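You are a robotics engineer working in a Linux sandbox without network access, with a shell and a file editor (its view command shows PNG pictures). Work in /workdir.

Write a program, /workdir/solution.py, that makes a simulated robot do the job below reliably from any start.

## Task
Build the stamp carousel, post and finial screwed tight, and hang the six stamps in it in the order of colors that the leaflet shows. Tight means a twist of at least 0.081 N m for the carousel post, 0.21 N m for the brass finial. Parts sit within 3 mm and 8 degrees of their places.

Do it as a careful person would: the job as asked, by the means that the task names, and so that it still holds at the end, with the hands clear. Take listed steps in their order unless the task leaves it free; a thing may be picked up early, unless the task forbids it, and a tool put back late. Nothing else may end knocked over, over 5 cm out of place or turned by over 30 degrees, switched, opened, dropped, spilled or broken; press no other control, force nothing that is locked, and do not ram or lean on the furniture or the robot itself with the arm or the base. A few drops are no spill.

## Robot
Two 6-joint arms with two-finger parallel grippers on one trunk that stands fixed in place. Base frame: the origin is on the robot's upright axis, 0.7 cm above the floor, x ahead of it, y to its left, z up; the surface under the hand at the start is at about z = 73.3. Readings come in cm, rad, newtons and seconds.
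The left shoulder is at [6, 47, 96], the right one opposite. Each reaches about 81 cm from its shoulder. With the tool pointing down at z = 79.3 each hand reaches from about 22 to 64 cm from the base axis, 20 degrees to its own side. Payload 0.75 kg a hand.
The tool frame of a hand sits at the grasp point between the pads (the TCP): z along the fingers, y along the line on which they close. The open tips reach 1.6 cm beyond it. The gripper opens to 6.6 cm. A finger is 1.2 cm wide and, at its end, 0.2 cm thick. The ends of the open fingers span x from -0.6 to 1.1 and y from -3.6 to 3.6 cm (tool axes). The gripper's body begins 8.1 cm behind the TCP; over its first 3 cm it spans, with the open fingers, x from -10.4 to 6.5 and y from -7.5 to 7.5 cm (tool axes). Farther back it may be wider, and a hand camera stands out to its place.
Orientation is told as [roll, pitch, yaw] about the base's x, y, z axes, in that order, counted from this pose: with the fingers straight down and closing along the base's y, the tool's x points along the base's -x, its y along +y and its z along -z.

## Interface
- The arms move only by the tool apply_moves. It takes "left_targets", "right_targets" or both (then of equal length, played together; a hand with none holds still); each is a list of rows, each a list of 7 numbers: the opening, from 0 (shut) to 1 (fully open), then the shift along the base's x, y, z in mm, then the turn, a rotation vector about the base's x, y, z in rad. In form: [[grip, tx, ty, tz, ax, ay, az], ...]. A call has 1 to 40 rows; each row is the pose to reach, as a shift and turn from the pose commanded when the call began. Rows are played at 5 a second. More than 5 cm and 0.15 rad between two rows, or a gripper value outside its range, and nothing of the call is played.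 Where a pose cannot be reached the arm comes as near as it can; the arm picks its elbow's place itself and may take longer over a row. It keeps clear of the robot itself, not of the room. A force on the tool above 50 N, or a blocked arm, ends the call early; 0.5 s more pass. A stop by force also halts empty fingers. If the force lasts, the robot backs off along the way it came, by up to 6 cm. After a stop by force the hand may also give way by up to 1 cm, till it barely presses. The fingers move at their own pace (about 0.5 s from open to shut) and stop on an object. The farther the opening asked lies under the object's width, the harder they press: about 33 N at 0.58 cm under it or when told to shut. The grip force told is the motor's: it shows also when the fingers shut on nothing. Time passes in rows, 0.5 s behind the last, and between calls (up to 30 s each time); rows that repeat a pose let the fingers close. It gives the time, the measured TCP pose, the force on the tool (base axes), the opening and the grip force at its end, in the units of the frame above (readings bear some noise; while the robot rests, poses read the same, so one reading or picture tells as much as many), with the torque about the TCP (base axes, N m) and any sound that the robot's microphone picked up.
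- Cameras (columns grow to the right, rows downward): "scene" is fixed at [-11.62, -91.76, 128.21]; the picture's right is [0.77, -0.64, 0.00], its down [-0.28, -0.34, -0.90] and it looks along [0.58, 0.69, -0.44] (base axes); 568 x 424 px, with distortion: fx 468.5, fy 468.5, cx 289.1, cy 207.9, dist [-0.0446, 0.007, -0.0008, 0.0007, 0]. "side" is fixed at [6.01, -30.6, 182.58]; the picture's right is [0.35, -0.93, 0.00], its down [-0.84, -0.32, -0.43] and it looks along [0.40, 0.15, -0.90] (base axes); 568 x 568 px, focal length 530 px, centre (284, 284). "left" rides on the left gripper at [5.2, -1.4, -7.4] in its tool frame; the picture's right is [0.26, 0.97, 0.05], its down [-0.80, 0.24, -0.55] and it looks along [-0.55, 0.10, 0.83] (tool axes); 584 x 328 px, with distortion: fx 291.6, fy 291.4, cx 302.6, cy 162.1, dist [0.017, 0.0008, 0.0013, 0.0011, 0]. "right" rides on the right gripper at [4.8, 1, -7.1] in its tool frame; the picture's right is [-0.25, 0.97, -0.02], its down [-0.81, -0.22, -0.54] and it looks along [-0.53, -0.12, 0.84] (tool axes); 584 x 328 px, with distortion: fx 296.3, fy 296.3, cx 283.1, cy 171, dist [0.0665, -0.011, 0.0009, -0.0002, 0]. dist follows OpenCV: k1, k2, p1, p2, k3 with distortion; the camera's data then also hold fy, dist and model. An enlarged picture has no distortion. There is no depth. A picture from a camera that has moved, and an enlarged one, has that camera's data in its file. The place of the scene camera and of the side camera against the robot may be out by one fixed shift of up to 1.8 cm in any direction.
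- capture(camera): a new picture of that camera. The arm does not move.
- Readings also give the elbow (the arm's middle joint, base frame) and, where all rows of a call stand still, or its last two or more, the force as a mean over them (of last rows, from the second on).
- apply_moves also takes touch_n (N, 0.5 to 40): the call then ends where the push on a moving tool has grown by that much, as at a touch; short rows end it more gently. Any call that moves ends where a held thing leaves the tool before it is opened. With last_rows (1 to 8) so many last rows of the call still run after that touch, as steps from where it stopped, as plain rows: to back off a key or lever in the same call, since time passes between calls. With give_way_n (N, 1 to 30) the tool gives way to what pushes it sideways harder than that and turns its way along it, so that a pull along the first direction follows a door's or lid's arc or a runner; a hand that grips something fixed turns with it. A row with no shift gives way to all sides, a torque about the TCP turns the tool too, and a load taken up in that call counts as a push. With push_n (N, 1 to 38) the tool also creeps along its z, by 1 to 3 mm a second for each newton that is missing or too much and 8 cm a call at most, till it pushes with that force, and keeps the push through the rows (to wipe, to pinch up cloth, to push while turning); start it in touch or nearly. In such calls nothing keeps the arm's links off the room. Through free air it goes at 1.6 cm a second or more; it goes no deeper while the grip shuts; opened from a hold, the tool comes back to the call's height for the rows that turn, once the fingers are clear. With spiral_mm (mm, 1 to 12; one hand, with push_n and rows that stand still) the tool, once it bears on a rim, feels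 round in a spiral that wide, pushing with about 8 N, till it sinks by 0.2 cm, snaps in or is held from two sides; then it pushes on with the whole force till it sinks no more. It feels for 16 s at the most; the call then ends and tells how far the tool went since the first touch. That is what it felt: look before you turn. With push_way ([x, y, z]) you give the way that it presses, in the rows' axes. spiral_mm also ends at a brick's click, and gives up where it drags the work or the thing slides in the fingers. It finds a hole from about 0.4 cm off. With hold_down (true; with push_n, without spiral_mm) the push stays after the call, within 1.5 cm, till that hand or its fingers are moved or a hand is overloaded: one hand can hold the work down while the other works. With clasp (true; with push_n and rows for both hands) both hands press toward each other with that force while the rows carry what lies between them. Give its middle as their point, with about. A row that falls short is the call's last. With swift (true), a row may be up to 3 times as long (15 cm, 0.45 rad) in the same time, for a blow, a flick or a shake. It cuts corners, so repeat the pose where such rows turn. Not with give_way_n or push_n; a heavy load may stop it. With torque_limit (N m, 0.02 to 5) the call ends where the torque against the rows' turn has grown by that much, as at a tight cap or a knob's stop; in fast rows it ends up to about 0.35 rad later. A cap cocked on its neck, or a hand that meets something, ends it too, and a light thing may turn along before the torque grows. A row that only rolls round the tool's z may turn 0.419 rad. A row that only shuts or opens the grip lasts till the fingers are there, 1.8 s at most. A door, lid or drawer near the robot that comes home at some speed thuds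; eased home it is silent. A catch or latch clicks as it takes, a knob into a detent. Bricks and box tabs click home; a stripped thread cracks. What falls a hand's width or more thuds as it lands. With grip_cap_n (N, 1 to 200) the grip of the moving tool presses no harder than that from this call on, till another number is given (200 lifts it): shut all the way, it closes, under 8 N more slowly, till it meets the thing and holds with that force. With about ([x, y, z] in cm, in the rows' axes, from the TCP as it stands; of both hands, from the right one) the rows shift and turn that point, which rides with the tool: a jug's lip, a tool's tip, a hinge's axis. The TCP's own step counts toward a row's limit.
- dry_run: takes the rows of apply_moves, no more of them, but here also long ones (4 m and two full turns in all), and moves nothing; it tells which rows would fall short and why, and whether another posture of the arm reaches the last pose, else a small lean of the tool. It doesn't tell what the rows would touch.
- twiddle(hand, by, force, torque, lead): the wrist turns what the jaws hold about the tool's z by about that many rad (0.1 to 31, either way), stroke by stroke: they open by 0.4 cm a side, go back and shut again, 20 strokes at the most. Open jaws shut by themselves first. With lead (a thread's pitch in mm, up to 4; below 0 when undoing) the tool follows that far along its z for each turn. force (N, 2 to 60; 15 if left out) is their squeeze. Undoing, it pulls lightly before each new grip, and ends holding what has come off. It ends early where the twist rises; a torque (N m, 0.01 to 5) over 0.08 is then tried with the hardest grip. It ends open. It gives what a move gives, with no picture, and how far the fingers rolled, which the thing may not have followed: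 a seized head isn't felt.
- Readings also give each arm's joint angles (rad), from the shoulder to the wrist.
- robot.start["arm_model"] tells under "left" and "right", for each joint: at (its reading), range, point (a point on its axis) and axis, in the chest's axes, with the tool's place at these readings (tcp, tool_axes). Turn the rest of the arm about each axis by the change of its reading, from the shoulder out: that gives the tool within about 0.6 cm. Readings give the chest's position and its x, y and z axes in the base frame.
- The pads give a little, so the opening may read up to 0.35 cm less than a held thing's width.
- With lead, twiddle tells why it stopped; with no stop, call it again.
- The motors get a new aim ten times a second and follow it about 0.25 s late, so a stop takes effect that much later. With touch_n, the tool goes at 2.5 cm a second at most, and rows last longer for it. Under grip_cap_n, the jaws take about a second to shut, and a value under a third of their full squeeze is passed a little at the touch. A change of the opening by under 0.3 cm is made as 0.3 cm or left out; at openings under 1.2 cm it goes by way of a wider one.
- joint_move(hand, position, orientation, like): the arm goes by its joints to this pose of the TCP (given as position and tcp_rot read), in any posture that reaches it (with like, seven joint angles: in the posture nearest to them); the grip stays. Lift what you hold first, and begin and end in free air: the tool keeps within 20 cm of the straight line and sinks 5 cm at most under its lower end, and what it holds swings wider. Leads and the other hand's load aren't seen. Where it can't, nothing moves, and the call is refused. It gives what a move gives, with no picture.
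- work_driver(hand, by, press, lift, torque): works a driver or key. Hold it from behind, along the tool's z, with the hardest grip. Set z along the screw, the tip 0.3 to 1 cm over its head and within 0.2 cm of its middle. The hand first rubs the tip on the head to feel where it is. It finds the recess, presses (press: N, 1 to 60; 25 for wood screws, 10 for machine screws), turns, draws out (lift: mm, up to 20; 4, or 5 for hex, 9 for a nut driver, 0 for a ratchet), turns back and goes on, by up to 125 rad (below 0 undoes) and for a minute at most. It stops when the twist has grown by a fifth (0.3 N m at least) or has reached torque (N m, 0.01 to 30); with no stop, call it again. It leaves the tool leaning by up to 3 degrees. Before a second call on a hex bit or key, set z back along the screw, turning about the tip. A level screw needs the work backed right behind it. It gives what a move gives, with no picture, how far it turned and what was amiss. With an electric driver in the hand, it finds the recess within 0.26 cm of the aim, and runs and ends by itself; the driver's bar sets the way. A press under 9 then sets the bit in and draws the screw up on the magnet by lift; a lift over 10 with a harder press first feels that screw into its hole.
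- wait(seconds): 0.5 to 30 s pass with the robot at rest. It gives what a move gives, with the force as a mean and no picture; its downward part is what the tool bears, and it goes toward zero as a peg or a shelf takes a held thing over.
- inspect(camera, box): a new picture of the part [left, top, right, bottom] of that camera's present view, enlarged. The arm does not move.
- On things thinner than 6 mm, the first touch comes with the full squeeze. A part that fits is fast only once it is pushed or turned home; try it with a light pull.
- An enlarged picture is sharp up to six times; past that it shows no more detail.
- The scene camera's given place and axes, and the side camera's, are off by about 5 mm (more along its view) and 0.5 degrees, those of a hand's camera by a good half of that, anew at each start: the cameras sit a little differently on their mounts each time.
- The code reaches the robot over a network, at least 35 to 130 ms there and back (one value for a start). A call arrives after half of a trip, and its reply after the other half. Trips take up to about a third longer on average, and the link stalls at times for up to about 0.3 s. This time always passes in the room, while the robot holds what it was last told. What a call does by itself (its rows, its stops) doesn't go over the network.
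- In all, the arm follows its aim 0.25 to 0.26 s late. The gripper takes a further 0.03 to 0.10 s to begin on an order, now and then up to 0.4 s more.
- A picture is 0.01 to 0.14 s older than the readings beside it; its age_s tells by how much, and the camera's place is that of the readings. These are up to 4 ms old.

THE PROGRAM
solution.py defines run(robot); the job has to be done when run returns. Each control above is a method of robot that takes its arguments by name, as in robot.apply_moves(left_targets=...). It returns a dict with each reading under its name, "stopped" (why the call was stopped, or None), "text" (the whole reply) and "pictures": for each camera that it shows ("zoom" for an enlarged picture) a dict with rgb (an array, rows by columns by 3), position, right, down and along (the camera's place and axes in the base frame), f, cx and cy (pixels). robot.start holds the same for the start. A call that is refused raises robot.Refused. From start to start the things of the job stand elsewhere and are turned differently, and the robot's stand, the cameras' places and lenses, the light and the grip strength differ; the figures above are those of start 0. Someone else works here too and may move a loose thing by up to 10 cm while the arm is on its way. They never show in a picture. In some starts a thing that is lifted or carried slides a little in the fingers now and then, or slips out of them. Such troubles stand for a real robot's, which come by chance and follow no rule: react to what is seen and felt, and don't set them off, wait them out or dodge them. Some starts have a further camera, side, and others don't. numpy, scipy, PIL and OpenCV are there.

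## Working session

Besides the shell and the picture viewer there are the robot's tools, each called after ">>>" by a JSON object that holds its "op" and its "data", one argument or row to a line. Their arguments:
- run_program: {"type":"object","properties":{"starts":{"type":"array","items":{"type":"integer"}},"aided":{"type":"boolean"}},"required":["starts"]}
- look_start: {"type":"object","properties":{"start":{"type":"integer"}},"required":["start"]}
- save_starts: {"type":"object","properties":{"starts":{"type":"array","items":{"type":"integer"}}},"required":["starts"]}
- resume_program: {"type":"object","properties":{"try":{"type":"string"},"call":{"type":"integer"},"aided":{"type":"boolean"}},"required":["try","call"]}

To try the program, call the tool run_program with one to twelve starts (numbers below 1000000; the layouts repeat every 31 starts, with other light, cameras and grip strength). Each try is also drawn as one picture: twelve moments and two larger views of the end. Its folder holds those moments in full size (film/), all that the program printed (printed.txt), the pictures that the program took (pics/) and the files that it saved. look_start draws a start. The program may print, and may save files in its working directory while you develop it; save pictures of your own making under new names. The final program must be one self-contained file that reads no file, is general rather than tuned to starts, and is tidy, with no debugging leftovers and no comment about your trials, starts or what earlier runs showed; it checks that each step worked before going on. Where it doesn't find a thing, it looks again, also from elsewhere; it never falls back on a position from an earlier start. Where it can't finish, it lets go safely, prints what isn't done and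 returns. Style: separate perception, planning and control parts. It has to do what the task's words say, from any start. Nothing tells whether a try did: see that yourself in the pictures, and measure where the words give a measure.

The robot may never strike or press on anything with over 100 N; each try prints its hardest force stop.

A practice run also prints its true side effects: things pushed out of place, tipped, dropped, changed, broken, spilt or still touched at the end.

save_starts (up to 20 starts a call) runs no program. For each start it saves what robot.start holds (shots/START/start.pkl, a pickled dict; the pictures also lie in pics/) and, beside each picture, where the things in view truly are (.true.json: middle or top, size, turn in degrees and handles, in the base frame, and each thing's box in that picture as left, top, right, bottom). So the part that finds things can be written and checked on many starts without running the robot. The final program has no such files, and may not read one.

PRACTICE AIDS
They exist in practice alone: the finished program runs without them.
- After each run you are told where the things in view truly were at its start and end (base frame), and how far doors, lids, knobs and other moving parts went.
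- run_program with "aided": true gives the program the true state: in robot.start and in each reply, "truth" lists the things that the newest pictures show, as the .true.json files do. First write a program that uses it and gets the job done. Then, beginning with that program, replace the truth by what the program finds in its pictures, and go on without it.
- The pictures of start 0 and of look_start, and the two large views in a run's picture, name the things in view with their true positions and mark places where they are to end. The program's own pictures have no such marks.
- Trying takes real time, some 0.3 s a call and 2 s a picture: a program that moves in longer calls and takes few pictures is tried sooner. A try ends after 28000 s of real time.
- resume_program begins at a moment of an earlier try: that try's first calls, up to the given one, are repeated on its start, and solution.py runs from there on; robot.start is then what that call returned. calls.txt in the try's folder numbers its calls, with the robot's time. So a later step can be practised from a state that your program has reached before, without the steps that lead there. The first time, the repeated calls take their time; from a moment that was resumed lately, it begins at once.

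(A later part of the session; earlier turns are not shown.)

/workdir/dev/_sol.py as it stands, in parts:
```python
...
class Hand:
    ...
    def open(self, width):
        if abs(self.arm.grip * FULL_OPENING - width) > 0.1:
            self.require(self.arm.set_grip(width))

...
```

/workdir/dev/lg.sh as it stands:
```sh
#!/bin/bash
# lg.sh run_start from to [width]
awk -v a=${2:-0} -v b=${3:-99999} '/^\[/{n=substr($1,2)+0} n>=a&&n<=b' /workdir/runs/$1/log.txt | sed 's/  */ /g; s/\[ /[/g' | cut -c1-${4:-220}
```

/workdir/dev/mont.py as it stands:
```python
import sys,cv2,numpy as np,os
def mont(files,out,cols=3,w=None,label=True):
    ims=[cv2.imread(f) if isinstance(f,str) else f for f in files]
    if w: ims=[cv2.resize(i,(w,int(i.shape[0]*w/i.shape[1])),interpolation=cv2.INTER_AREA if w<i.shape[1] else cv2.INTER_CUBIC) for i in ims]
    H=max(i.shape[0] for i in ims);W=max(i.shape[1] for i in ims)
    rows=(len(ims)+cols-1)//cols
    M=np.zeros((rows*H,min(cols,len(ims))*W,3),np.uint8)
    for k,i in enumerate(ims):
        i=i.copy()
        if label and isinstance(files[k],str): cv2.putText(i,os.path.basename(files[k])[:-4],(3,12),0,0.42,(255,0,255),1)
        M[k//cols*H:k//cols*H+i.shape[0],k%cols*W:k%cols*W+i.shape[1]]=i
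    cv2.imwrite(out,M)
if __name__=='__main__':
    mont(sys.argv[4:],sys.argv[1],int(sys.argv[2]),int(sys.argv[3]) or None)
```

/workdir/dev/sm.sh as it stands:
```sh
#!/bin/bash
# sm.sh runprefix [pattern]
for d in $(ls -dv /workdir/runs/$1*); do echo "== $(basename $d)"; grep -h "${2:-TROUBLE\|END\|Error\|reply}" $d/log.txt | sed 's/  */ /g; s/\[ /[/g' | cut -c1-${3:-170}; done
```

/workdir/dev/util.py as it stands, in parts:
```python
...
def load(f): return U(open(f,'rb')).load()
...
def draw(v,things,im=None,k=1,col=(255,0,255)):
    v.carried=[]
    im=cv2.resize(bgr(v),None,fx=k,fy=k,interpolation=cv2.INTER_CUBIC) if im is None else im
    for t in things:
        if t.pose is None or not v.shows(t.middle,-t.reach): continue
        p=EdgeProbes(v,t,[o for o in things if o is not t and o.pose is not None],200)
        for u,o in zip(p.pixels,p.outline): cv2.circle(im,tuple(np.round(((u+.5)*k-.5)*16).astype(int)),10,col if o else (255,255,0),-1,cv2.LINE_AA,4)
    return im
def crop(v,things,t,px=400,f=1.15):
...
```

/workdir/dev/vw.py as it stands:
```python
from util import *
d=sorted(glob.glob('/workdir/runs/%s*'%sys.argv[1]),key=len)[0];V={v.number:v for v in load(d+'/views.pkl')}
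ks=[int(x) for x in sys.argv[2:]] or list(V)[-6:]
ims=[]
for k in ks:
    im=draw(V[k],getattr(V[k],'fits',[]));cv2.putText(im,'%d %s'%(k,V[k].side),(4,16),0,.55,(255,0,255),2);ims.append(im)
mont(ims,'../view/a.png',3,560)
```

>>> {"op": "run_program", "data": {
  "starts": [4,5,9,13,17,23,30,14],
  "aided": true
}}

```text
start 4: the program ran to its end; ended at 1581 s after 1091 calls; force stops 0; side effects: none; picture: runs/034_start4/film.png
truly, at the start (base frame, cm): carousel foot middle [46.1, -9.4, 76.1], turned 108.0 degrees; stamp holder disc middle [46.1, -43.6, 75.9], turned 42.0 degrees; white office stamp middle [49.8, 17.0, 78.5], turned 34.0 degrees; yellow office stamp middle [30.0, 26.6, 78.5], turned -141.0 degrees; green office stamp middle [42.1, 11.6, 78.5], turned -73.0 degrees; blue office stamp middle [48.5, 26.6, 78.5], turned 177.0 degrees; red office stamp middle [42.7, 19.1, 78.5], turned -30.0 degrees; black office stamp middle [27.9, 19.5, 78.5], turned -1.0 degrees; carousel post middle [32.1, -32.2, 81.5], turned 63.0 degrees; brass finial middle [34.9, -39.9, 76.1], turned -29.0 degrees; stamp board middle [39.4, 22.0, 74.8], turned -50.0 degrees; carousel leaflet middle [69.4, -7.9, 87.8], turned -89.0 degrees; carousel board middle [38.9, -42.8, 75.3], turned -101.0 degrees
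truly, at the end (base frame, cm): carousel foot middle [31.8, -6.0, 76.1], turned 87.0 degrees; stamp holder disc middle [31.8, -6.0, 88.2], turned 83.0 degrees; white office stamp middle [31.3, -11.2, 86.7], turned -7.0 degrees; yellow office stamp middle [36.1, -9.1, 86.7], turned 53.0 degrees; green office stamp middle [36.6, -3.9, 86.7], turned -68.0 degrees; blue office stamp middle [32.4, -0.9, 86.7], turned 174.0 degrees; red office stamp middle [27.6, -3.0, 86.7], turned -127.0 degrees; black office stamp middle [27.1, -8.1, 86.7], turned 113.0 degrees; carousel post middle [31.8, -6.0, 83.3], turned 142.0 degrees; brass finial middle [31.8, -6.0, 90.0], turned 4.0 degrees; carousel board middle [38.9, -42.8, 75.3], turned -101.0 degrees; stamp board middle [39.4, 22.0, 74.8], turned -50.0 degrees
Trouble the disc is not where it was seen
Trouble the disc is not where it was seen
Trouble the right arm has no free way
left: []

start 5: the program ran to its end; ended at 1818 s after 1375 calls; force stops 0; side effects: none; picture: runs/034_start5/film.png
truly, at the start (base frame, cm): carousel foot middle [47.0, -15.5, 76.4], turned 84.0 degrees; stamp holder disc middle [55.7, -47.9, 76.2], turned 174.0 degrees; red office stamp middle [56.0, 7.5, 78.2], turned -15.0 degrees; yellow office stamp middle [32.9, 8.4, 78.8], turned -173.0 degrees; green office stamp middle [45.7, 9.6, 78.8], turned 113.0 degrees; blue office stamp middle [28.1, 22.4, 76.0], turned -83.0 degrees; white office stamp middle [44.7, 15.0, 78.8], turned -136.0 degrees; black office stamp middle [41.4, -2.6, 76.0], turned -8.0 degrees; carousel post middle [39.0, -37.0, 82.0], turned 51.0 degrees; brass finial middle [43.0, -35.1, 76.4], turned -43.0 degrees; stamp board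 middle [42.8, 12.7, 75.1], turned -91.0 degrees; carousel board middle [47.6, -44.5, 75.5], turned -84.0 degrees
truly, at the end (base frame, cm): carousel foot middle [37.1, -15.8, 76.4], turned 79.0 degrees; stamp holder disc middle [37.1, -15.9, 88.9], turned -153.0 degrees; red office stamp middle [32.3, -18.4, 87.4], turned -63.0 degrees; yellow office stamp middle [36.9, -21.3, 87.4], turned 177.0 degrees; green office stamp middle [41.6, -18.8, 87.4], turned 57.0 degrees; blue office stamp middle [41.9, -13.4, 87.4], turned -62.0 degrees; white office stamp middle [37.4, -10.5, 87.4], turned 174.0 degrees; black office stamp middle [32.6, -12.9, 87.4], turned 67.0 degrees; carousel post middle [37.1, -15.8, 83.9], turned 41.0 degrees; brass finial middle [37.1, -15.8, 90.8], turned -29.0 degrees; carousel board middle [47.6, -44.5, 75.5], turned -84.0 degrees
Trouble the disc is not where it was seen
Trouble the red stamp does not sit well
Trouble the left arm stopped: stopped in row 8 (left hand): the held thing left the tool; the commanded pose is now the measured one
Trouble the black stamp is not seen in the fingers
Trouble the black stamp does not sit well
left: []

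start 9: the program ran to its end; ended at 1568 s after 1100 calls; force stops 0; side effects: none; picture: runs/034_start9/film.png
truly, at the start (base frame, cm): carousel foot middle [39.7, -8.8, 76.1], turned -50.0 degrees; stamp holder disc middle [51.0, -30.7, 75.8], turned 33.0 degrees; white office stamp middle [42.4, 11.6, 78.0], turned -162.0 degrees; yellow office stamp middle [53.4, 14.5, 78.6], turned 19.0 degrees; green office stamp middle [34.2, 13.1, 78.0], turned -145.0 degrees; blue office stamp middle [37.7, 21.6, 78.0], turned 118.0 degrees; red office stamp middle [69.1, 27.9, 75.7], turned 136.0 degrees; black office stamp middle [60.3, 25.5, 78.6], turned 113.0 degrees; carousel post middle [38.1, -35.4, 81.9], turned 62.0 degrees; brass finial middle [48.1, -48.1, 76.1], turned 104.0 degrees
truly, at the end (base frame, cm): carousel foot middle [37.8, -9.6, 76.1], turned -77.0 degrees; stamp holder disc middle [37.8, -9.6, 89.1], turned 14.0 degrees; white office stamp middle [36.3, -14.9, 87.5], turned 164.0 degrees; yellow office stamp middle [41.7, -13.6, 87.5], turned 44.0 degrees; green office stamp middle [43.1, -8.2, 87.5], turned 105.0 degrees; blue office stamp middle [39.2, -4.2, 87.5], turned 164.0 degrees; red office stamp middle [69.1, 27.9, 75.7], turned 136.0 degrees; black office stamp middle [32.4, -11.0, 87.5], turned 103.0 degrees; carousel post middle [37.8, -9.6, 83.9], turned 167.0 degrees; brass finial middle [37.8, -9.6, 91.0], turned 34.0 degrees; carousel board middle [43.2, -45.7, 75.2], turned -96.0 degrees
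Trouble the disc is not where it was seen
Trouble there is no way to take the red stamp to its place
Trouble there is no way to take the red stamp to its place
Trouble there is no way to take the red stamp to its place
Trouble there is no way to take the red stamp to its place
Trouble there is no way to take the red stamp to its place
Trouble there is no way to take the red stamp to its place
Trouble there is no way to take the red stamp to its place
left: ['hang the red stamp']

start 13: the program ran to its end; ended at 1402 s after 1018 calls; force stops 0; side effects: none; picture: runs/034_start13/film.png
truly, at the start (base frame, cm): carousel foot middle [51.8, -6.4, 76.4], turned 20.0 degrees; stamp holder disc middle [55.0, -34.2, 76.2], turned -84.0 degrees; red office stamp middle [34.1, 27.7, 78.1], turned -74.0 degrees; yellow office stamp middle [58.8, 16.3, 78.7], turned 84.0 degrees; green office stamp middle [33.2, 18.7, 78.1], turned -82.0 degrees; blue office stamp middle [53.9, 28.6, 78.7], turned -121.0 degrees; white office stamp middle [34.8, 5.2, 78.1], turned -57.0 degrees; black office stamp middle [61.4, 32.1, 78.1], turned -9.0 degrees; carousel post middle [35.2, -34.9, 81.5], turned -180.0 degrees; brass finial middle [39.1, -49.4, 76.4], turned 122.0 degrees; stamp board middle [51.3, 17.0, 75.2], turned -94.0 degrees
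truly, at the end (base frame, cm): carousel foot middle [37.6, -9.3, 76.4], turned -11.0 degrees; stamp holder disc middle [37.6, -9.2, 87.9], turned -69.0 degrees; red office stamp middle [34.5, -13.1, 86.5], turned 144.0 degrees; yellow office stamp middle [39.4, -13.8, 86.5], turned 21.0 degrees; green office stamp middle [42.5, -10.0, 86.5], turned -98.0 degrees; blue office stamp middle [40.7, -5.3, 86.5], turned 142.0 degrees; white office stamp middle [35.8, -4.6, 86.5], turned 23.0 degrees; black office stamp middle [32.7, -8.5, 86.5], turned -99.0 degrees; carousel post middle [37.6, -9.3, 83.3], turned 50.0 degrees; brass finial middle [37.6, -9.3, 89.6], turned -128.0 degrees; carousel board middle [45.8, -40.5, 75.6], turned -76.0 degrees
Trouble the thread of the post does not catch
Trouble the disc is not where it was seen
left: []

start 17: the program ran to its end; ended at 1209 s after 858 calls; force stops 0; side effects: none; picture: runs/034_start17/film.png
truly, at the start (base frame, cm): carousel foot middle [53.1, -2.6, 76.2], turned -114.0 degrees; stamp holder disc middle [55.1, -37.7, 76.1], turned 120.0 degrees; red office stamp middle [53.5, 24.6, 78.6], turned 112.0 degrees; yellow office stamp middle [55.0, 18.3, 78.6], turned 117.0 degrees; green office stamp middle [32.7, 38.6, 78.0], turned -155.0 degrees; blue office stamp middle [30.3, 29.5, 78.0], turned -169.0 degrees; white office stamp middle [32.1, 16.6, 78.0], turned -175.0 degrees; black office stamp middle [44.7, 29.3, 78.6], turned -99.0 degrees; carousel post middle [36.6, -27.5, 81.5], turned -119.0 degrees; brass finial middle [45.9, -36.1, 76.3], turned -118.0 degrees; stamp board middle [45.8, 25.4, 75.0], turned -87.0 degrees; carousel board middle [44.9, -37.1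, 75.5], turned -85.0 degrees; carousel leaflet middle [73.5, 0.5, 88.0], turned -80.0 degrees
truly, at the end (base frame, cm): carousel foot middle [37.5, -7.9, 76.2], turned -111.0 degrees; stamp holder disc middle [37.5, -7.9, 88.0], turned 138.0 degrees; red office stamp middle [36.5, -12.9, 86.6], turned 169.0 degrees; yellow office stamp middle [41.3, -11.3, 86.6], turned -132.0 degrees; green office stamp middle [42.2, -6.3, 86.6], turned -71.0 degrees; blue office stamp middle [38.5, -2.9, 86.6], turned -12.0 degrees; white office stamp middle [33.7, -4.6, 86.6], turned -132.0 degrees; black office stamp middle [32.7, -9.5, 86.6], turned 107.0 degrees; carousel post middle [37.5, -7.9, 83.3], turned 71.0 degrees; brass finial middle [37.5, -7.9, 89.7], turned 25.0 degrees; carousel board middle [44.9, -37.1, 75.5], turned -85.0 degrees; stamp board middle [45.8, 25.4, 75.0], turned -87.0 degrees
Trouble the right arm has no free way
left: []

start 23: the program ran to its end; ended at 2130 s after 1378 calls; force stops 0; side effects: none; picture: runs/034_start23/film.png
truly, at the start (base frame, cm): carousel foot middle [52.6, -2.7, 75.1], turned -118.0 degrees; stamp holder disc middle [67.0, -38.0, 74.9], turned -25.0 degrees; red office stamp middle [40.7, 21.7, 76.9], turned -107.0 degrees; yellow office stamp middle [55.5, 42.0, 77.5], turned 161.0 degrees; green office stamp middle [53.4, 15.7, 76.9], turned -102.0 degrees; blue office stamp middle [46.2, 41.5, 77.5], turned -124.0 degrees; white office stamp middle [54.0, 24.1, 77.5], turned -52.0 degrees; black office stamp middle [62.7, 40.8, 77.5], turned -70.0 degrees; carousel post middle [50.0, -25.1, 80.5], turned -73.0 degrees; brass finial middle [69.6, -22.1, 75.1], turned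 19.0 degrees; stamp board middle [56.6, 30.9, 73.8], turned -85.0 degrees; carousel board middle [58.6, -31.3, 74.3], turned -89.0 degrees
truly, at the end (base frame, cm): carousel foot middle [46.1, -9.3, 75.1], turned -136.0 degrees; stamp holder disc middle [46.1, -9.3, 87.2], turned -7.0 degrees; red office stamp middle [43.0, -13.4, 85.8], turned -36.0 degrees; yellow office stamp middle [55.5, 42.0, 77.5], turned 161.0 degrees; green office stamp middle [53.4, 15.7, 76.9], turned -102.0 degrees; blue office stamp middle [49.2, -5.2, 85.8], turned -38.0 degrees; white office stamp middle [44.1, -4.5, 85.8], turned -156.0 degrees; black office stamp middle [41.0, -8.7, 85.8], turned -97.0 degrees; carousel post middle [46.1, -9.3, 82.3], turned -40.0 degrees; brass finial middle [46.1, -9.3, 89.0], turned 123.0 degrees; stamp board middle [56.6, 31.0, 73.8], turned -85.0 degrees; carousel board middle [58.5, -31.3, 74.3], turned -89.0 degrees
Trouble there is no way to take the green stamp to its place
Trouble there is no way to take the green stamp to its place
Trouble there is no way to take the green stamp to its place
Trouble there is no way to take the green stamp to its place
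Trouble there is no way to take the green stamp to its place
Trouble there is no way to take the green stamp to its place
Trouble there is no way to take the green stamp to its place
Trouble there is no way to take the yellow stamp to its place
Trouble there is no way to take the yellow stamp to its place
Trouble there is no way to take the yellow stamp to its place
Trouble there is no way to take the yellow stamp to its place
Trouble there is no way to take the yellow stamp to its place
Trouble there is no way to take the yellow stamp to its place
Trouble there is no way to take the yellow stamp to its place
left: ['hang the green stamp', 'hang the yellow stamp']

start 30: the program ran to its end; ended at 1312 s after 953 calls; force stops 0; side effects: none; picture: runs/034_start30/film.png
truly, at the start (base frame, cm): carousel foot middle [52.2, 1.2, 75.7], turned 111.0 degrees; stamp holder disc middle [49.7, -36.7, 75.6], turned 24.0 degrees; white office stamp middle [36.4, 15.0, 77.5], turned -12.0 degrees; yellow office stamp middle [47.4, 13.0, 75.4], turned 25.0 degrees; green office stamp middle [37.5, 27.2, 77.5], turned -93.0 degrees; blue office stamp middle [67.7, 25.8, 77.5], turned -52.0 degrees; red office stamp middle [51.6, 27.0, 78.0], turned -5.0 degrees; black office stamp middle [56.3, 41.1, 77.5], turned 152.0 degrees; carousel post middle [39.8, -20.8, 80.9], turned 94.0 degrees; brass finial middle [44.8, -22.3, 75.7], turned 128.0 degrees; carousel board middle [47.8, -29.9, 74.9], turned -87.0 degrees; stamp board middle [53.6, 27.2, 74.5], turned -100.0 degrees
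truly, at the end (base frame, cm): carousel foot middle [40.5, -6.6, 75.7], turned 102.0 degrees; stamp holder disc middle [40.5, -6.6, 87.4], turned -2.0 degrees; white office stamp middle [37.8, -10.8, 86.0], turned -35.0 degrees; yellow office stamp middle [42.8, -11.0, 86.0], turned 26.0 degrees; green office stamp middle [45.5, -6.8, 86.0], turned -93.0 degrees; blue office stamp middle [43.3, -2.2, 86.0], turned -33.0 degrees; red office stamp middle [38.2, -2.1, 86.0], turned 27.0 degrees; black office stamp middle [35.5, -6.4, 86.0], turned 86.0 degrees; carousel post middle [40.5, -6.6, 82.7], turned 118.0 degrees; brass finial middle [40.5, -6.6, 89.1], turned -65.0 degrees; carousel board middle [47.9, -29.9, 74.9], turned -87.0 degrees; stamp board middle [53.6, 27.2, 74.5], turned -100.0 degrees
Trouble the disc is not where it was seen
left: []

start 14: the program ran to its end; ended at 810 s after 512 calls; force stops 0; side effects: sc knob is still touched; picture: runs/034_start14/film.png
truly, at the start (base frame, cm): carousel foot middle [43.9, -3.1, 75.5], turned 140.0 degrees; stamp holder disc middle [50.5, -51.8, 75.3], turned -122.0 degrees; red office stamp middle [53.9, 10.3, 77.4], turned 173.0 degrees; yellow office stamp middle [31.2, 36.1, 77.4], turned 75.0 degrees; green office stamp middle [52.2, 38.7, 78.0], turned 14.0 degrees; blue office stamp middle [31.5, 24.8, 77.4], turned -82.0 degrees; white office stamp middle [59.3, 30.8, 78.0], turned -116.0 degrees; black office stamp middle [44.8, 12.0, 77.4], turned 3.0 degrees; carousel post middle [36.2, -30.6, 81.2], turned -138.0 degrees; brass finial middle [39.0, -26.1, 75.2], turned 173.0 degrees; stamp board middle [48.8, 30.0, 74.1], turned -101.0 degrees; carousel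 board middle [44.6, -39.8, 74.6], turned -83.0 degrees; carousel leaflet middle [75.7, -4.4, 87.1], turned -88.0 degrees
truly, at the end (base frame, cm): carousel foot middle [38.0, -6.2, 75.5], turned 127.0 degrees; stamp holder disc middle [38.0, -6.2, 88.3], turned -60.0 degrees; red office stamp middle [53.9, 10.3, 77.4], turned 173.0 degrees; yellow office stamp middle [31.2, 36.1, 77.4], turned 75.0 degrees; green office stamp middle [52.2, 38.7, 78.0], turned 14.0 degrees; blue office stamp middle [31.5, 24.8, 77.4], turned -82.0 degrees; white office stamp middle [59.3, 30.8, 78.0], turned -116.0 degrees; black office stamp middle [44.8, 12.0, 77.4], turned 3.0 degrees; carousel post middle [38.0, -6.2, 83.2], turned -162.0 degrees; brass finial middle [38.3, -6.1, 95.2], turned 27.0 degrees; carousel leaflet middle [75.7, -4.4, 87.1], turned -88.0 degrees; stamp board middle [48.8, 30.0, 74.1], turned -101.0 degrees; carousel board middle [44.6, -39.6, 74.6], turned -83.0 degrees
Trouble the right arm stopped: stopped in row 4 (right hand): the held thing left the tool; the commanded pose is now the measured one
Trouble the foot is not where it was seen
Trouble the thread of the finial does not catch
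Trouble there is no place to put the finial down
Trouble there is no place to put the finial down
Trouble there is no place to put the finial down
Trouble there is no place to put the finial down
Trouble there is no place to put the finial down
Trouble there is no place to put the finial down
Trouble there is no place to put the finial down
Trouble there is no place to put the finial down
Trouble there is no place to put the finial down
left: ['get the hands clear', 'screw the finial tight', 'hang the green stamp', 'hang the yellow stamp', 'hang the red stamp', 'hang the black stamp', 'hang the white stamp', 'hang the blue stamp']
```

```bash
cd /workdir/dev && ./sm.sh 034 "TROUBLE\|END\|Error\|heard" 130
```

```text
== 034_start4
[602] TROUBLE the disc is not where it was seen
[694] TROUBLE the disc is not where it was seen
[798] TROUBLE the right arm has no free way
[1091] END []
== 034_start5
[365] TROUBLE the disc is not where it was seen
[916] TROUBLE the red stamp does not sit well
[1004] TROUBLE the left arm stopped: stopped in row 8 (left hand): the held thing left the tool; the commanded pose is now the mea
[1065] TROUBLE the black stamp is not seen in the fingers
[1177] TROUBLE the black stamp does not sit well
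[1375] END []
== 034_start9
[491] TROUBLE the disc is not where it was seen
[784] TROUBLE there is no way to take the red stamp to its place
[833] TROUBLE there is no way to take the red stamp to its place
[879] TROUBLE there is no way to take the red stamp to its place
[925] TROUBLE there is no way to take the red stamp to its place
[971] TROUBLE there is no way to take the red stamp to its place
[1017] TROUBLE there is no way to take the red stamp to its place
[1063] TROUBLE there is no way to take the red stamp to its place
[1100] END ['hang the red stamp']
== 034_start13
[214] TROUBLE the thread of the post does not catch
[708] TROUBLE the disc is not where it was seen
[1018] END []
== 034_start14
[128] TROUBLE the right arm stopped: stopped in row 4 (right hand): the held thing left the tool; the commanded pose is now the me
[183] TROUBLE the foot is not where it was seen
[469] TROUBLE the finial is not in the fingers
[478] TROUBLE the finial is not in the fingers
[491] TROUBLE the finial is not in the fingers
[492] TROUBLE the thread of the finial does not catch
[496] TROUBLE there is no place to put the finial down
[498] TROUBLE there is no place to put the finial down
[500] TROUBLE there is no place to put the finial down
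[502] TROUBLE there is no place to put the finial down
[504] TROUBLE there is no place to put the finial down
[506] TROUBLE there is no place to put the finial down
[508] TROUBLE there is no place to put the finial down
[510] TROUBLE there is no place to put the finial down
[512] TROUBLE there is no place to put the finial down
[512] END ['get the hands clear', 'screw the finial tight', 'hang the green stamp', 'hang the yellow stamp', 'hang the red stamp',
== 034_start17
[575] TROUBLE the right arm has no free way
[858] END []
== 034_start23
[654] TROUBLE there is no way to take the green stamp to its place
[703] TROUBLE there is no way to take the green stamp to its place
[749] TROUBLE there is no way to take the green stamp to its place
[795] TROUBLE there is no way to take the green stamp to its place
[841] TROUBLE there is no way to take the green stamp to its place
[887] TROUBLE there is no way to take the green stamp to its place
[933] TROUBLE there is no way to take the green stamp to its place
[934] TROUBLE there is no way to take the yellow stamp to its place
[980] TROUBLE there is no way to take the yellow stamp to its place
[1026] TROUBLE there is no way to take the yellow stamp to its place
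[1072] TROUBLE there is no way to take the yellow stamp to its place
[1118] TROUBLE there is no way to take the yellow stamp to its place
[1164] TROUBLE there is no way to take the yellow stamp to its place
[1210] TROUBLE there is no way to take the yellow stamp to its place
[1378] END ['hang the green stamp', 'hang the yellow stamp']
== 034_start30
[375] TROUBLE the disc is not where it was seen
[953] END []
```

```bash
cd /workdir/dev && ./lg.sh 034_start14 452 496 150; for x in "4 598 602" "4 690 694" "5 361 365" "9 487 491" "13 704 708" "30 371 375"; do set -- $x; echo "== $1"; ./lg.sh 034_start$1 $2 $3 130; done
```

```text
[452] fit q0.30 s0.9 finial p[38.28 -6.65 90.25] lean[0.69 1.13] yaw-109 s1.056 d [-0. -1.1 2.2] vsT [2 -2 0] Tyaw 68 tilt 46
[452] fit q0.29 s0.9 finial p[38.28 -6.58 90.3 ] lean[-1.68 0.77] yaw-103 s1.056 d [-0.5 -0.4 2.7] vsT [1 -2 1] Tyaw 68 tilt 46
[452] fit q0.29 s0.8 finial p[38.31 -6.77 89.95] lean[0.92 1.11] yaw-109 s1.056 d [0.4 -2.3 2.7] vsT [2 -4 -3] Tyaw 68 tilt 46
[452] fit q0.41 s0.7 finial p[38.23 -6.32 89.16] lean[0.99 1.21] yaw-108 s1.056 d [-0.4 2.3 -1.7] vsT [2 1 -11] Tyaw 68 tilt 46
[452] in hand [-0.11 -0.02 0.44] [0.5 -0.1 -57.3] w 2.76
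[452] fit q0.81 s0.4 disc p[38.18 -6.28 87.61] lean[-0. 0.] yaw120 s1.056 d [-0.3 1.4 -0.4] vsT [2 -1 2] Tyaw -60 tilt 0
[452] MOUTH [0.5 -3.5 2.2] foo[38.0, -6.2, 75.5]/127/0 fin[38.1, -6.4, 91.3]/68/46
[454] move err [2.1 -0.8 2.2] right p[38.51 -6.36 91.7 ] lean[0.39 -0.04] F[12.9 13.7 0.3] M[-0.16 -0.01 0.08] w2.76 g33
[462] settle False 8 [0.5 -0.5 -2.1]
[463] bear 5.0 moved [-0.1 -0. -0. ] right p[38.35 -6.33 91.27] lean[0.32 0.07] F[-9.5 -14.1 4.4] M[0.3 -0.11 -0.01] w1.92 g33
[467] turn False moved [2.1 -0.4 -0.4] 2 1 -1 0 [3. -2.1 9.7] foo[38.0, -6.2, 75.5]/127/0 fin[38.5, -6.3, 91.4]/96/86
[469] TROUBLE the finial is not in the fingers
[471] move err [0.3 -0.1 0.2] right p[38.34 -6.29 91.5 ] lean[0.29 -0.11] F[1.3 2.3 -7.3] M[0.35 -0.18 -0.03] w1.92 g33
[471] settle True 0 [0.3 -0.1 0.2]
[472] bear 5.0 moved [-0.5 -0.3 -3.1] right p[38.29 -6.32 91.18] lean[0.06 -0.49] F[-0.8 -0.5 11.1] M[0.03 0.08 -0.04] w1.90 g32
[476] turn False moved [2.9 -2.1 -0.5] 5 0 0 -2 [3.1 1.9 10.8] foo[38.0, -6.2, 75.5]/127/0 fin[38.4, -6.5, 91.4]/96/86
[478] TROUBLE the finial is not in the fingers
[480] move err [0.3 -3.5 -2.3] right p[38.34 -6.63 91.24] lean[-0.15 -0.63] F[10.5 12.3 -2.4] M[-0.2 0.28 0.02] w1.90 g33
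[484] settle True 4 [0.4 -0. -0.2]
[485] bear 5.0 moved [-0.6 -0.8 -3.3] right p[38.29 -6.37 91.13] lean[0.12 -0.54] F[1.1 -0.4 9.5] M[-0.21 0.33 0.04] w1.90 g33
[489] turn False moved [2.8 -1.4 -0.9] 2 0 3 5 [-1.9 -5.1 7.8] foo[38.0, -6.2, 75.5]/127/0 fin[38.5, -6.4, 91.4]/97/87
[491] TROUBLE the finial is not in the fingers
[492] TROUBLE the thread of the finial does not catch
[495] move err [-0.3 -0.1 -2.8] right p[38.36 -6.28 92.28] lean[0.01 -0.85] F[-0.3 -3.1 -9.1] M[0.29 -0.29 0.02] w1.88 g33
[496] move err [0.3 0.7 -1.9] right p[38.43 -6.21 94.87] lean[0.13 -0.72] F[-1. -1.9 -9. ] M[0.3 -0.21 0. ] w1.88 g33
[496] TROUBLE there is no place to put the finial down
== 4
[599] fit q0.61 s0.2 yellow p[38.28 -10.64 84.22] lean[0. -0.42] yaw-126 s0.994 d [0.1 0.3 0.2] vsT [1 -1 -1] Tyaw 53 tilt 2
[599] in hand [0.45 -0.02 1.08] [-33.2 -0.1 -46.7] w 2.34
[599] fit q0.79 s0.2 disc p[31.92 -6.03 87.36] lean[-0. 0.] yaw84 s0.994 d [-0. 0. 0.] vsT [1 0 0] Tyaw 84 tilt 0
[599] settle True 0 [-0.3 0.5 0.3]
[600] move err [-0.4 -0.9 -0.6] left p[35.9 -8.97 90.63] lean[21.39 -25.21] F[11. -22.4 -1.6] M[0.32 0.22 0.13] w2.34 g33
[602] fit q0.77 s0.1 yellow p[36.03 -9.14 84.12] lean[-0.13 -0.26] yaw-126 s0.994 d [-0.1 -0.1 -0.1] vsT [1 -2 -1] Tyaw 53 tilt 2
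[602] in hand [0.45 -0.03 1.09] [-33.1 -0.1 -46.7] w 2.34
[602] fit q0.00 s0.0 disc p[31.92 -6.03 87.36] lean[-0. 0.] yaw84 s0.994 d [0. 0. 0.] vsT [1 0 0] Tyaw 84 tilt 0
[602] fit q0.00 s0.0 disc p[31.92 -6.03 87.36] lean[-0. 0.] yaw84 s0.994 d [0. 0. 0.] vsT [1 0 0] Tyaw 84 tilt 0
[602] TROUBLE the disc is not where it was seen
== 4
[691] settle True 2 [-0.3 -0.1 0.9]
[692] move err [-0. -0.8 1.1] left p[35.67 -8.62 91.2 ] lean[20.68 -27.57] F[10.5 -20.9 -1.2] M[0.35 0.14 0.05] w2.22 g33
[694] fit q0.62 s0.1 yellow p[36.09 -9.13 84.27] lean[-0.18 -0.4 ] yaw-126 s0.994 d [0. -0.2 -0.2] vsT [1 -2 -1] Tyaw 56 tilt 3
[694] in hand [0.35 -0.02 1.68] [-34.6 0.3 -45.6] w 2.22
[694] fit q0.80 s0.0 disc p[31.88 -6.06 87.34] lean[-0. 0.] yaw84 s0.994 d [-0.4 -0.2 -0.3] vsT [1 -1 -1] Tyaw 84 tilt 0
[694] TROUBLE the disc is not where it was seen
== 5
[361] STEP put the disc on cpu 20
[361] HOP disc right tilt 0 cost 0.5 [36.69 -15.38 88.05] True
[363] go right [-0. 0.63 1.39 -0.01 1.12 -0.16] [0.2 0.7 0.9]
[365] fit q0.05 s0.7 disc p[55.48 -47.64 75.49] lean[-0.35 -0.08] yaw-7 s1.030 d [0.5 -1.6 -0.6] vsT [50 -9 1] Tyaw 174 tilt 0
[365] fit q0.07 s0.7 disc p[55.76 -47.72 75.53] lean[-0.55 -0.93] yaw-1 s1.030 d [3.3 -2.5 -0.2] vsT [53 -10 1] Tyaw 174 tilt 0
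[365] TROUBLE the disc is not where it was seen
== 9
[488] settle True 7 [-0.3 0.7 -1.4]
[489] move err [5.8 4.3 -2.5] left p[44.8 -5.29 91.56] lean[7.78 -32.41] F[22.8 -20.9 -1.5] M[0.29 0.28 -0.21] w2.52 g33
[491] fit q0.65 s0.3 green p[44.99 -5.33 84.82] lean[-0.15 -0.62] yaw-64 s1.067 d [-0.1 0. -0. ] vsT [2 5 2] Tyaw 116 tilt 1
[491] in hand [0.46 0.15 0.9 ] [-33.7 0.4 -46.3] w 2.52
[491] fit q0.06 s0.1 disc p[39.46 -8.09 88.51] lean[0. -0.] yaw25 s1.067 d [0.7 1. -0.1] vsT [16 14 3] Tyaw 14 tilt 0
[491] fit q0.06 s0.1 disc p[39.23 -8.57 88.58] lean[0. -0.] yaw26 s1.067 d [-1.6 -3.8 0.6] vsT [13 9 3] Tyaw 14 tilt 0
[491] TROUBLE the disc is not where it was seen
== 13
[705] settle True 2 [0.5 0.7 0.3]
[706] move err [0.4 -1. -1.7] right p[42.05 -10.15 90.36] lean[30.68 -4.88] F[10.8 14.9 -3.6] M[0.02 -0.04 0.08] w2.24 g32
[708] fit q0.63 s0.1 green p[41.95 -10.12 84.27] lean[0.04 0.34] yaw82 s0.948 d [-0.2 0.2 0.2] vsT [-4 -1 2] Tyaw -99 tilt 1
[708] in hand [0.57 0.07 0.83] [-31.1 0.1 -48.1] w 2.24
[708] fit q0.00 s0.0 disc p[37.15 -9.3 87.38] lean[0. 0.] yaw52 s0.948 d [0. 0. 0.] vsT [-4 -1 2] Tyaw -68 tilt 0
[708] fit q0.00 s0.0 disc p[37.15 -9.3 87.38] lean[0. 0.] yaw52 s0.948 d [0. 0. 0.] vsT [-4 -1 2] Tyaw -68 tilt 0
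[708] TROUBLE the disc is not where it was seen
== 30
[371] STEP put the disc on cpu 20
[371] HOP disc right tilt 11 cost 0.7 [40.37 -6.34 86.85] True
[373] go right [0.14 0.43 1.78 0.22 0.84 -1.2 ] [0. -0. 0.3]
[375] fit q0.05 s0.5 disc p[49.67 -36.57 75.11] lean[-1.01 0.37] yaw24 s0.957 d [0.7 1.6 0.1] vsT [-2 -55 3] Tyaw 23 tilt 0
[375] fit q0.09 s0.5 disc p[49.75 -37.83 74.91] lean[1.85 0.25] yaw15 s0.957 d [2. -11. -1.9] vsT [-1 -67 1] Tyaw 23 tilt 0
[375] TROUBLE the disc is not where it was seen
```

```bash
cd /workdir/dev && ./lg.sh 034_start14 432 451 150 | grep -v "move err"; echo; ./lg.sh 034_start9 462 489 150 
```

```text
[433] fit q0.32 s0.9 finial p[38.07 -6.05 94.36] lean[0.53 0.23] yaw161 s1.056 d [0.3 -0. 1. ] vsT [0 -1 0] Tyaw -29 tilt 36
[433] fit q0.37 s0.9 finial p[38.14 -6.07 94.52] lean[1.49 0.1 ] yaw161 s1.056 d [1.2 -0.3 2.6] vsT [1 -2 2] Tyaw -29 tilt 36
[433] fit q0.36 s0.8 finial p[37.93 -6.02 94. ] lean[0.68 0.32] yaw160 s1.056 d [-1.1 0.3 1. ] vsT [-2 -1 -3] Tyaw -29 tilt 36
[433] fit q0.41 s0.8 finial p[37.91 -6.02 93.98] lean[0.73 0.32] yaw159 s1.056 d [-1.2 0.3 4.2] vsT [-2 -1 -4] Tyaw -29 tilt 36
[433] in hand [-0.01 -0.01 0.67] [0.5 0.2 -57.3] w 2.94
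[433] fit q0.64 s0.5 disc p[38.19 -6.39 87.66] lean[-0. 0.] yaw120 s1.056 d [0.9 -3.5 -2.4] vsT [2 -2 2] Tyaw -60 tilt 0
[433] MOUTH [-1. 3.5 43. ] foo[38.0, -6.2, 75.5]/127/0 fin[38.1, -5.9, 95.4]/-29/36
[436] fit q0.35 s0.9 finial p[38.21 -6.53 91.08] lean[0.73 0.15] yaw161 s1.056 d [0.1 -0.1 0.1] vsT [0 -2 0] Tyaw -29 tilt 36
[436] fit q0.35 s0.9 finial p[38.2 -6.53 91.06] lean[0.21 0.34] yaw163 s1.056 d [-0.2 0. -0.1] vsT [0 -2 0] Tyaw -29 tilt 36
[436] fit q0.33 s0.9 finial p[38.18 -6.52 91.03] lean[0.64 0.07] yaw161 s1.056 d [-0.3 0. 3.1] vsT [0 -2 0] Tyaw -29 tilt 36
[436] fit q0.31 s0.8 finial p[38.04 -6.47 90.73] lean[0.79 0.02] yaw161 s1.056 d [-1.6 0.5 3.6] vsT [-1 -2 -3] Tyaw -29 tilt 36
[436] in hand [-0. 0. 0.65] [0.5 0.1 -57.3] w 2.94
[436] fit q0.65 s0.9 disc p[38.21 -6.42 87.64] lean[-0. 0.] yaw120 s1.056 d [0.2 -0.2 -0.1] vsT [2 -2 2] Tyaw -60 tilt 0
[436] MOUTH [-0.2 -1.1 10.2] foo[38.0, -6.2, 75.5]/127/0 fin[38.2, -6.3, 92.1]/-29/36
[445] settle False 8 [-0.3 -0.5 -1.8]
[446] bear 5.0 moved [0.3 -0.8 -1.2] right p[38.22 -6.55 91.73] lean[-0.73 -1.02] F[-12.3 -15.6 8.4] M[0.19 -0.33 -0.01] w2.76 g33
[450] turn False moved [0.4 0.6 -0.4] 1 2 0 2 [-5.4 -6.4 11.1] foo[38.0, -6.2, 75.5]/127/0 fin[38.1, -6.4, 91.3]/68/46

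[463] go right [-0.09 -0.39 2.03 0. 1.4 -0. ] [0.1 -0.7 1.3]
[464] go left [1.21 0.42 1.8 -0.69 1.05 1.99] [0.3 2.3 0.1]
[466] fit q0.67 s0.7 green p[34.13 13.69 74.42] lean[0. 0.] yaw37 s1.067 d [0.6 2.2 1.2] vsT [-1 6 0] Tyaw -145 tilt 0
[467] move err [0.3 -0.2 0.7] left p[32.47 13. 83.79] lean[29.68 11.87] F[-0.4 -4. 5.4] M[0.34 0.09 0.25] w4.20 g0
[468] move err [-0.7 -0.4 0.8] left p[33.92 13.59 81.31] lean[29.65 11.9 ] F[0.2 -3.8 5.7] M[0.33 0.05 0.26] w4.20 g0
[470] fit q0.69 s1.4 green p[34.05 13.66 74.53] lean[0. 0.] yaw36 s1.067 d [-0.8 -0.4 1.1] vsT [-1 6 1] Tyaw -145 tilt 0
[470] settle True 0 [0.5 0.3 -0.4]
[471] shut -0.15 left p[34.02 13.58 81.26] lean[29.82 11.72] F[0. -0.8 5.5] M[-0.05 0.15 0.04] w2.52 g33
[472] move err [-0.1 1. -2.9] left p[34.01 13.68 85.97] lean[29.61 12.1 ] F[0.7 1.5 -9.7] M[-0.39 -0.07 -0.26] w2.52 g33
[474] fit q0.65 s0.7 green p[33.84 13.78 79.27] lean[1.57 0.41] yaw35 s1.067 d [-1.2 1. 0.3] vsT [-2 6 1] Tyaw -145 tilt 0
[474] in hand [0.49 0.15 0.81] [-33.3 0.1 -46.6] w 2.52
[475] go left [0.75 0.63 1.06 0.41 0.95 -0.75] [-0.3 -0.2 0.3]
[477] fit q0.60 s0.7 green p[47.06 0.03 90.09] lean[0.2 -0.21] yaw-64 s1.067 d [-0. -0.4 -0.3] vsT [2 6 2] Tyaw 116 tilt 1
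[477] fit q0.62 s0.7 green p[47.06 0.04 90.09] lean[0.32 -0.34] yaw-64 s1.067 d [-0. -0.4 -0.3] vsT [2 6 2] Tyaw 116 tilt 1
[477] fit q0.66 s0.7 green p[47.07 0.03 90.07] lean[0.24 -0.39] yaw-64 s1.067 d [0. -0.5 3.1] vsT [2 6 1] Tyaw 116 tilt 1
[477] fit q0.67 s0.7 green p[47.07 0.02 90.06] lean[0.24 -0.44] yaw-64 s1.067 d [0. -0.6 6.5] vsT [2 6 1] Tyaw 116 tilt 1
[477] in hand [0.47 0.14 0.86] [-33.4 0.2 -46.6] w 2.52
[477] fit q0.62 s0.3 disc p[39.34 -8.18 88.52] lean[0. -0.] yaw24 s1.067 d [2. 1.6 2.9] vsT [2 7 3] Tyaw 14 tilt 0
[478] go left [0.79 0.82 0.78 0.38 1.02 -0.7 ] [-0.2 -0.2 0.2]
[479] move err [-0.6 -0. -1.8] left p[46.73 -4.7 91.61] lean[6.4 -32.44] F[19.2 -20. 0.8] M[0.31 0.28 -0.19] w2.52 g33
[481] fit q0.54 s0.6 green p[46.86 -4.75 84.87] lean[0.36 -0.46] yaw-66 s1.067 d [0.1 -0.1 -0.3] vsT [2 5 2] Tyaw 114 tilt 1
[481] fit q0.55 s0.6 green p[46.86 -4.76 84.86] lean[0.31 -0.54] yaw-66 s1.067 d [0.1 -0.3 -0.3] vsT [2 5 2] Tyaw 114 tilt 1
[481] fit q0.58 s0.6 green p[46.86 -4.75 84.85] lean[0.34 -0.6 ] yaw-66 s1.067 d [0.1 -0.3 3.1] vsT [2 5 2] Tyaw 114 tilt 1
[481] fit q0.28 s0.6 green p[46.85 -4.73 83.98] lean[0.99 -0.09] yaw-66 s1.067 d [0.4 0.3 -2.1] vsT [2 6 -6] Tyaw 114 tilt 1
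[481] in hand [0.47 0.15 0.89] [-33.5 0.3 -46.5] w 2.52
[481] fit q0.62 s0.5 disc p[39.39 -8.19 88.52] lean[0. -0.] yaw25 s1.067 d [0.4 -0.1 0. ] vsT [3 7 3] Tyaw 14 tilt 0
[488] settle True 7 [-0.3 0.7 -1.4]
[489] move err [5.8 4.3 -2.5] left p[44.8 -5.29 91.56] lean[7.78 -32.41] F[22.8 -20.9 -1.5] M[0.29 0.28 -0.21] w2.52 g33
```

```bash
cd /workdir/dev && ./lg.sh 034_start9 300 463 140 | grep "disc p\|STEP\|turn" | tail -16; echo; ./lg.sh 034_start14 410 432 150 | grep -v "move err"; grep -A12 SURVEY ../runs/034_start14/log.txt | grep finial; python3 vw.py 034_start14 422 426 433
```

```text
[302] fit q0.69 s0.4 disc p[39.88 -8.69 88.29] lean[-0. -0.] yaw30 s1.067 d [1.1 -2.2 0.7] vsT [1 3 0] Tyaw 30 tilt 0
[305] fit q0.70 s0.8 disc p[39.88 -8.69 88.29] lean[-0. -0.] yaw30 s1.067 d [0.1 0. -0.1] vsT [1 3 0] Tyaw 30 tilt 0
[311] turn False moved [2.6 0.9 -0.9] -1 6 6 5 [1.5 2.8 9.1] foo[39.7, -9.0, 76.1]/-63/0 fin[39.8, -8.9, 91.5]/22/1
[313] fit q0.80 s0.4 disc p[39.92 -8.46 88.24] lean[-0. -0.] yaw29 s1.067 d [0.4 2.3 -0.5] vsT [1 4 0] Tyaw 28 tilt 0
[327] turn False moved [1.3 0.4 -0.7] 4 1 1 4 [-5.9 -5.9 0.9] foo[39.6, -9.0, 76.1]/-67/0 fin[39.6, -8.8, 91.5]/113/1
[340] turn False moved [1.4 -1.2 -1.5] 3 3 0 5 [1.8 1.1 8. ] foo[39.4, -8.9, 76.1]/-68/0 fin[39.5, -8.9, 91.3]/-157/0
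[353] turn False moved [0.3 -0.6 -0.9] -1 1 4 4 [0.7 0.4 2.4] foo[39.4, -8.9, 76.1]/-69/0 fin[39.4, -8.9, 91.2]/-67/0
[365] turn False moved [1.1 -2.1 -1.3] 2 5 3 2 [-0.5 -0.8 10.4] foo[39.3, -9.1, 76.1]/-70/0 fin[39.3, -9.1, 91.1]/24/0
[389] turn False moved [1.8 -0.4 -1.4] 4 5 3 2 2 6 5 4 8 1 5 0 4 0 3 0 [1.6 0.5 10.1] foo[39.3, -9.0, 76.1]/-71/0 fin[39.3, -9.0, 91.0]/114/
[404] turn True moved [0.1 0.2 -0.2] 5 3 5 12 15* [-7. -10. 3.8] foo[39.2, -9.1, 76.1]/-71/0 fin[39.2, -9.1, 91.0]/47/0
[456] turn 0.3025506960959406 moved [1.4 4.2 1.3] 19 27 31 22* 33 27* 27 34 30* 32 30* 35 30* 33 29* 33 28* 38 32* 36 34* [-1.2 -2.9 -7.9] f
[460] fit q0.45 s0.5 disc p[39.14 -8.35 88.23] lean[0. -0.] yaw26 s1.067 d [-0.7 3.1 -0.1] vsT [0 6 0] Tyaw 14 tilt 0
[460] fit q0.46 s0.5 disc p[39.15 -8.34 88.23] lean[0. -0.] yaw25 s1.067 d [-0.7 3.2 -0.1] vsT [0 6 0] Tyaw 14 tilt 0
[461] STEP hang the green stamp cpu 21

[410] settle True 2 [-0.1 0.2 -1. ]
[413] bear 0 moved [0.4 2.2 3. ] right p[38.39 -5.69 90.14] lean[0.42 0.88] F[-5.3 -7.5 -10.6] M[0.16 -0.21 0.02] w2.68 g33
[417] STEP screw the finial tight cpu 109
[417] HOP finial right tilt 0 cost 0.7 [38.1 -6.05 90.32] True
[419] go right [0.56 0.37 1.92 -0. 0.85 0.03] [-1. -1.2 -0.3]
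[421] fit q0.69 s1.0 finial p[39.08 -26.28 74.03] lean[0. 0.] yaw0 s1.056 d [0.5 1.2 -1.9] vsT [1 -2 -1] Tyaw 173 tilt 32
[425] fit q0.55 s2.0 finial p[39.15 -26.27 73.95] lean[0. 0.] yaw1 s1.056 d [0.7 0.2 -0.8] vsT [2 -2 -2] Tyaw 173 tilt 32
[425] fit q0.56 s2.0 finial p[39.16 -26.27 73.93] lean[0. 0.] yaw1 s1.056 d [0.8 0.2 -1. ] vsT [2 -2 -2] Tyaw 173 tilt 32
[425] settle True 0 [-0.3 -0.1 0.9]
[426] shut 0.05 right p[39.25 -26.22 75.95] lean[0.01 -0.01] F[3. 1.6 7.3] M[-0.31 0.21 0. ] w2.96 g33
[429] fit q0.40 s0.9 finial p[39.35 -26.16 79.24] lean[-0.19 0.06] yaw2 s1.056 d [1.3 0.6 2.3] vsT [2 -1 0] Tyaw 173 tilt 36
[429] fit q0.41 s0.9 finial p[39.37 -26.17 79.23] lean[-1.23 -0.06] yaw4 s1.056 d [1.4 0.5 2.2] vsT [3 -1 0] Tyaw 173 tilt 36
[429] fit q0.39 s0.8 finial p[39.49 -26.15 78.93] lean[-0.08 0.03] yaw1 s1.056 d [2.7 0.7 2.7] vsT [4 -1 -3] Tyaw 173 tilt 36
[429] fit q0.49 s0.8 finial p[39.61 -26.11 78.63] lean[-0. 0.] yaw1 s1.056 d [3.9 1.1 3.2] vsT [5 0 -6] Tyaw 173 tilt 36
[429] in hand [-0.04 -0.02 0.77] [0.2 0.1 -57.3] w 2.94
[431] go right [0.91 0.61 1. 0. 1.53 -2.4 ] [-0.4 0.1 -0.4]
      finial p[ 38.98 -26.4   74.24] lean[0. 0.] yaw0 s1.056 vsT [ 0 -3  1] Tyaw 173 tilt 32
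      finial p[ 38.98 -26.39  74.21] lean[0. 0.] yaw0 s1.056 vsT [ 0 -3  1] Tyaw 173 tilt 32
      finial p[ 39.03 -26.4   74.22] lean[0. 0.] yaw0 s1.056 vsT [ 0 -3  1] Tyaw 173 tilt 32Traceback (most recent call last):
  File "/workdir/dev/vw.py", line 6, in <module>
    im=draw(V[k],getattr(V[k],'fits',[]));cv2.putText(im,'%d %s'%(k,V[k].side),(4,16),0,.55,(255,0,255),2);ims.append(im)
            ~^^^
KeyError: 422
```

```bash
cd /workdir/dev && cat vw.py cr.py; python3 - <<'EOF'
import json,glob
for n in range(34):
    X={}
    for f in glob.glob('/workdir/shots/%d/pics/*.true.json'%n)+glob.glob('/workdir/shots/%d/*.true.json'%n):
        d=json.load(open(f));d=d['things'] if isinstance(d,dict) else d
        for t in d:
            if t.get('tilt',0)>2: X[t['name'].split()[0]]=t['tilt']
    if X: print(n,X,end='; ')
EOF
cat > /tmp/v.py <<'EOF'
import sys;sys.path.insert(0,'/workdir/dev')
from util import *
V={v.number:v for v in load('/workdir/runs/034_start14/views.pkl')};IM=[]
for k in (421,425,429):
    t=V[k].fits[0];IM+=[crop(V[k],[t],t,330,1.5)]
V={v.number:v for v in load('/workdir/runs/034_start9/views.pkl')}
a=np.hstack([draw(V[k],[t for t in V[k].fits if t.name=='disc'][:1]) for k in (460,481)])
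mont([np.hstack(IM),a],'/workdir/view/a.png',1)
EOF
python3 /tmp/v.py
```

```text
from util import *
d=sorted(glob.glob('/workdir/runs/%s*'%sys.argv[1]),key=len)[0];V={v.number:v for v in load(d+'/views.pkl')}
ks=[int(x) for x in sys.argv[2:]] or list(V)[-6:]
ims=[]
for k in ks:
    im=draw(V[k],getattr(V[k],'fits',[]));cv2.putText(im,'%d %s'%(k,V[k].side),(4,16),0,.55,(255,0,255),2);ims.append(im)
mont(ims,'../view/a.png',3,560)
from util import *
# cr.py run call[:name] ... -> crops round the fits
d=sorted(glob.glob('/workdir/runs/%s*'%sys.argv[1]),key=len)[0];V={v.number:v for v in load(d+'/views.pkl')}
ims=[]
for a in sys.argv[2:]:
    k,*n=a.split(':');v=V[int(k)];F=getattr(v,'fits',[]);t=[f for f in F if not n or f.name==n[0]][-1 if n else 0]
    im=crop(v,F if len(n)<2 else [],t,480,1.3);cv2.putText(im,a,(4,16),0,.55,(255,0,255),2);ims.append(im)
mont(ims,'../view/a.png',3,480)
0 {'red': 87, 'yellow': 87}; 2 {'yellow': 87}; 5 {'blue': 87, 'black': 87}; 8 {'stamp': 3}; 9 {'stamp': 4, 'red': 87}; 10 {'white': 87}; 11 {'blue': 87}; 14 {'brass': 32}; 15 {'yellow': 87}; 21 {'red': 87, 'white': 87}; 28 {'red': 87}; 29 {'stamp': 3}; 30 {'yellow': 87}; 31 {'red': 87, 'yellow': 87}; 33 {'yellow': 87}; 
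```

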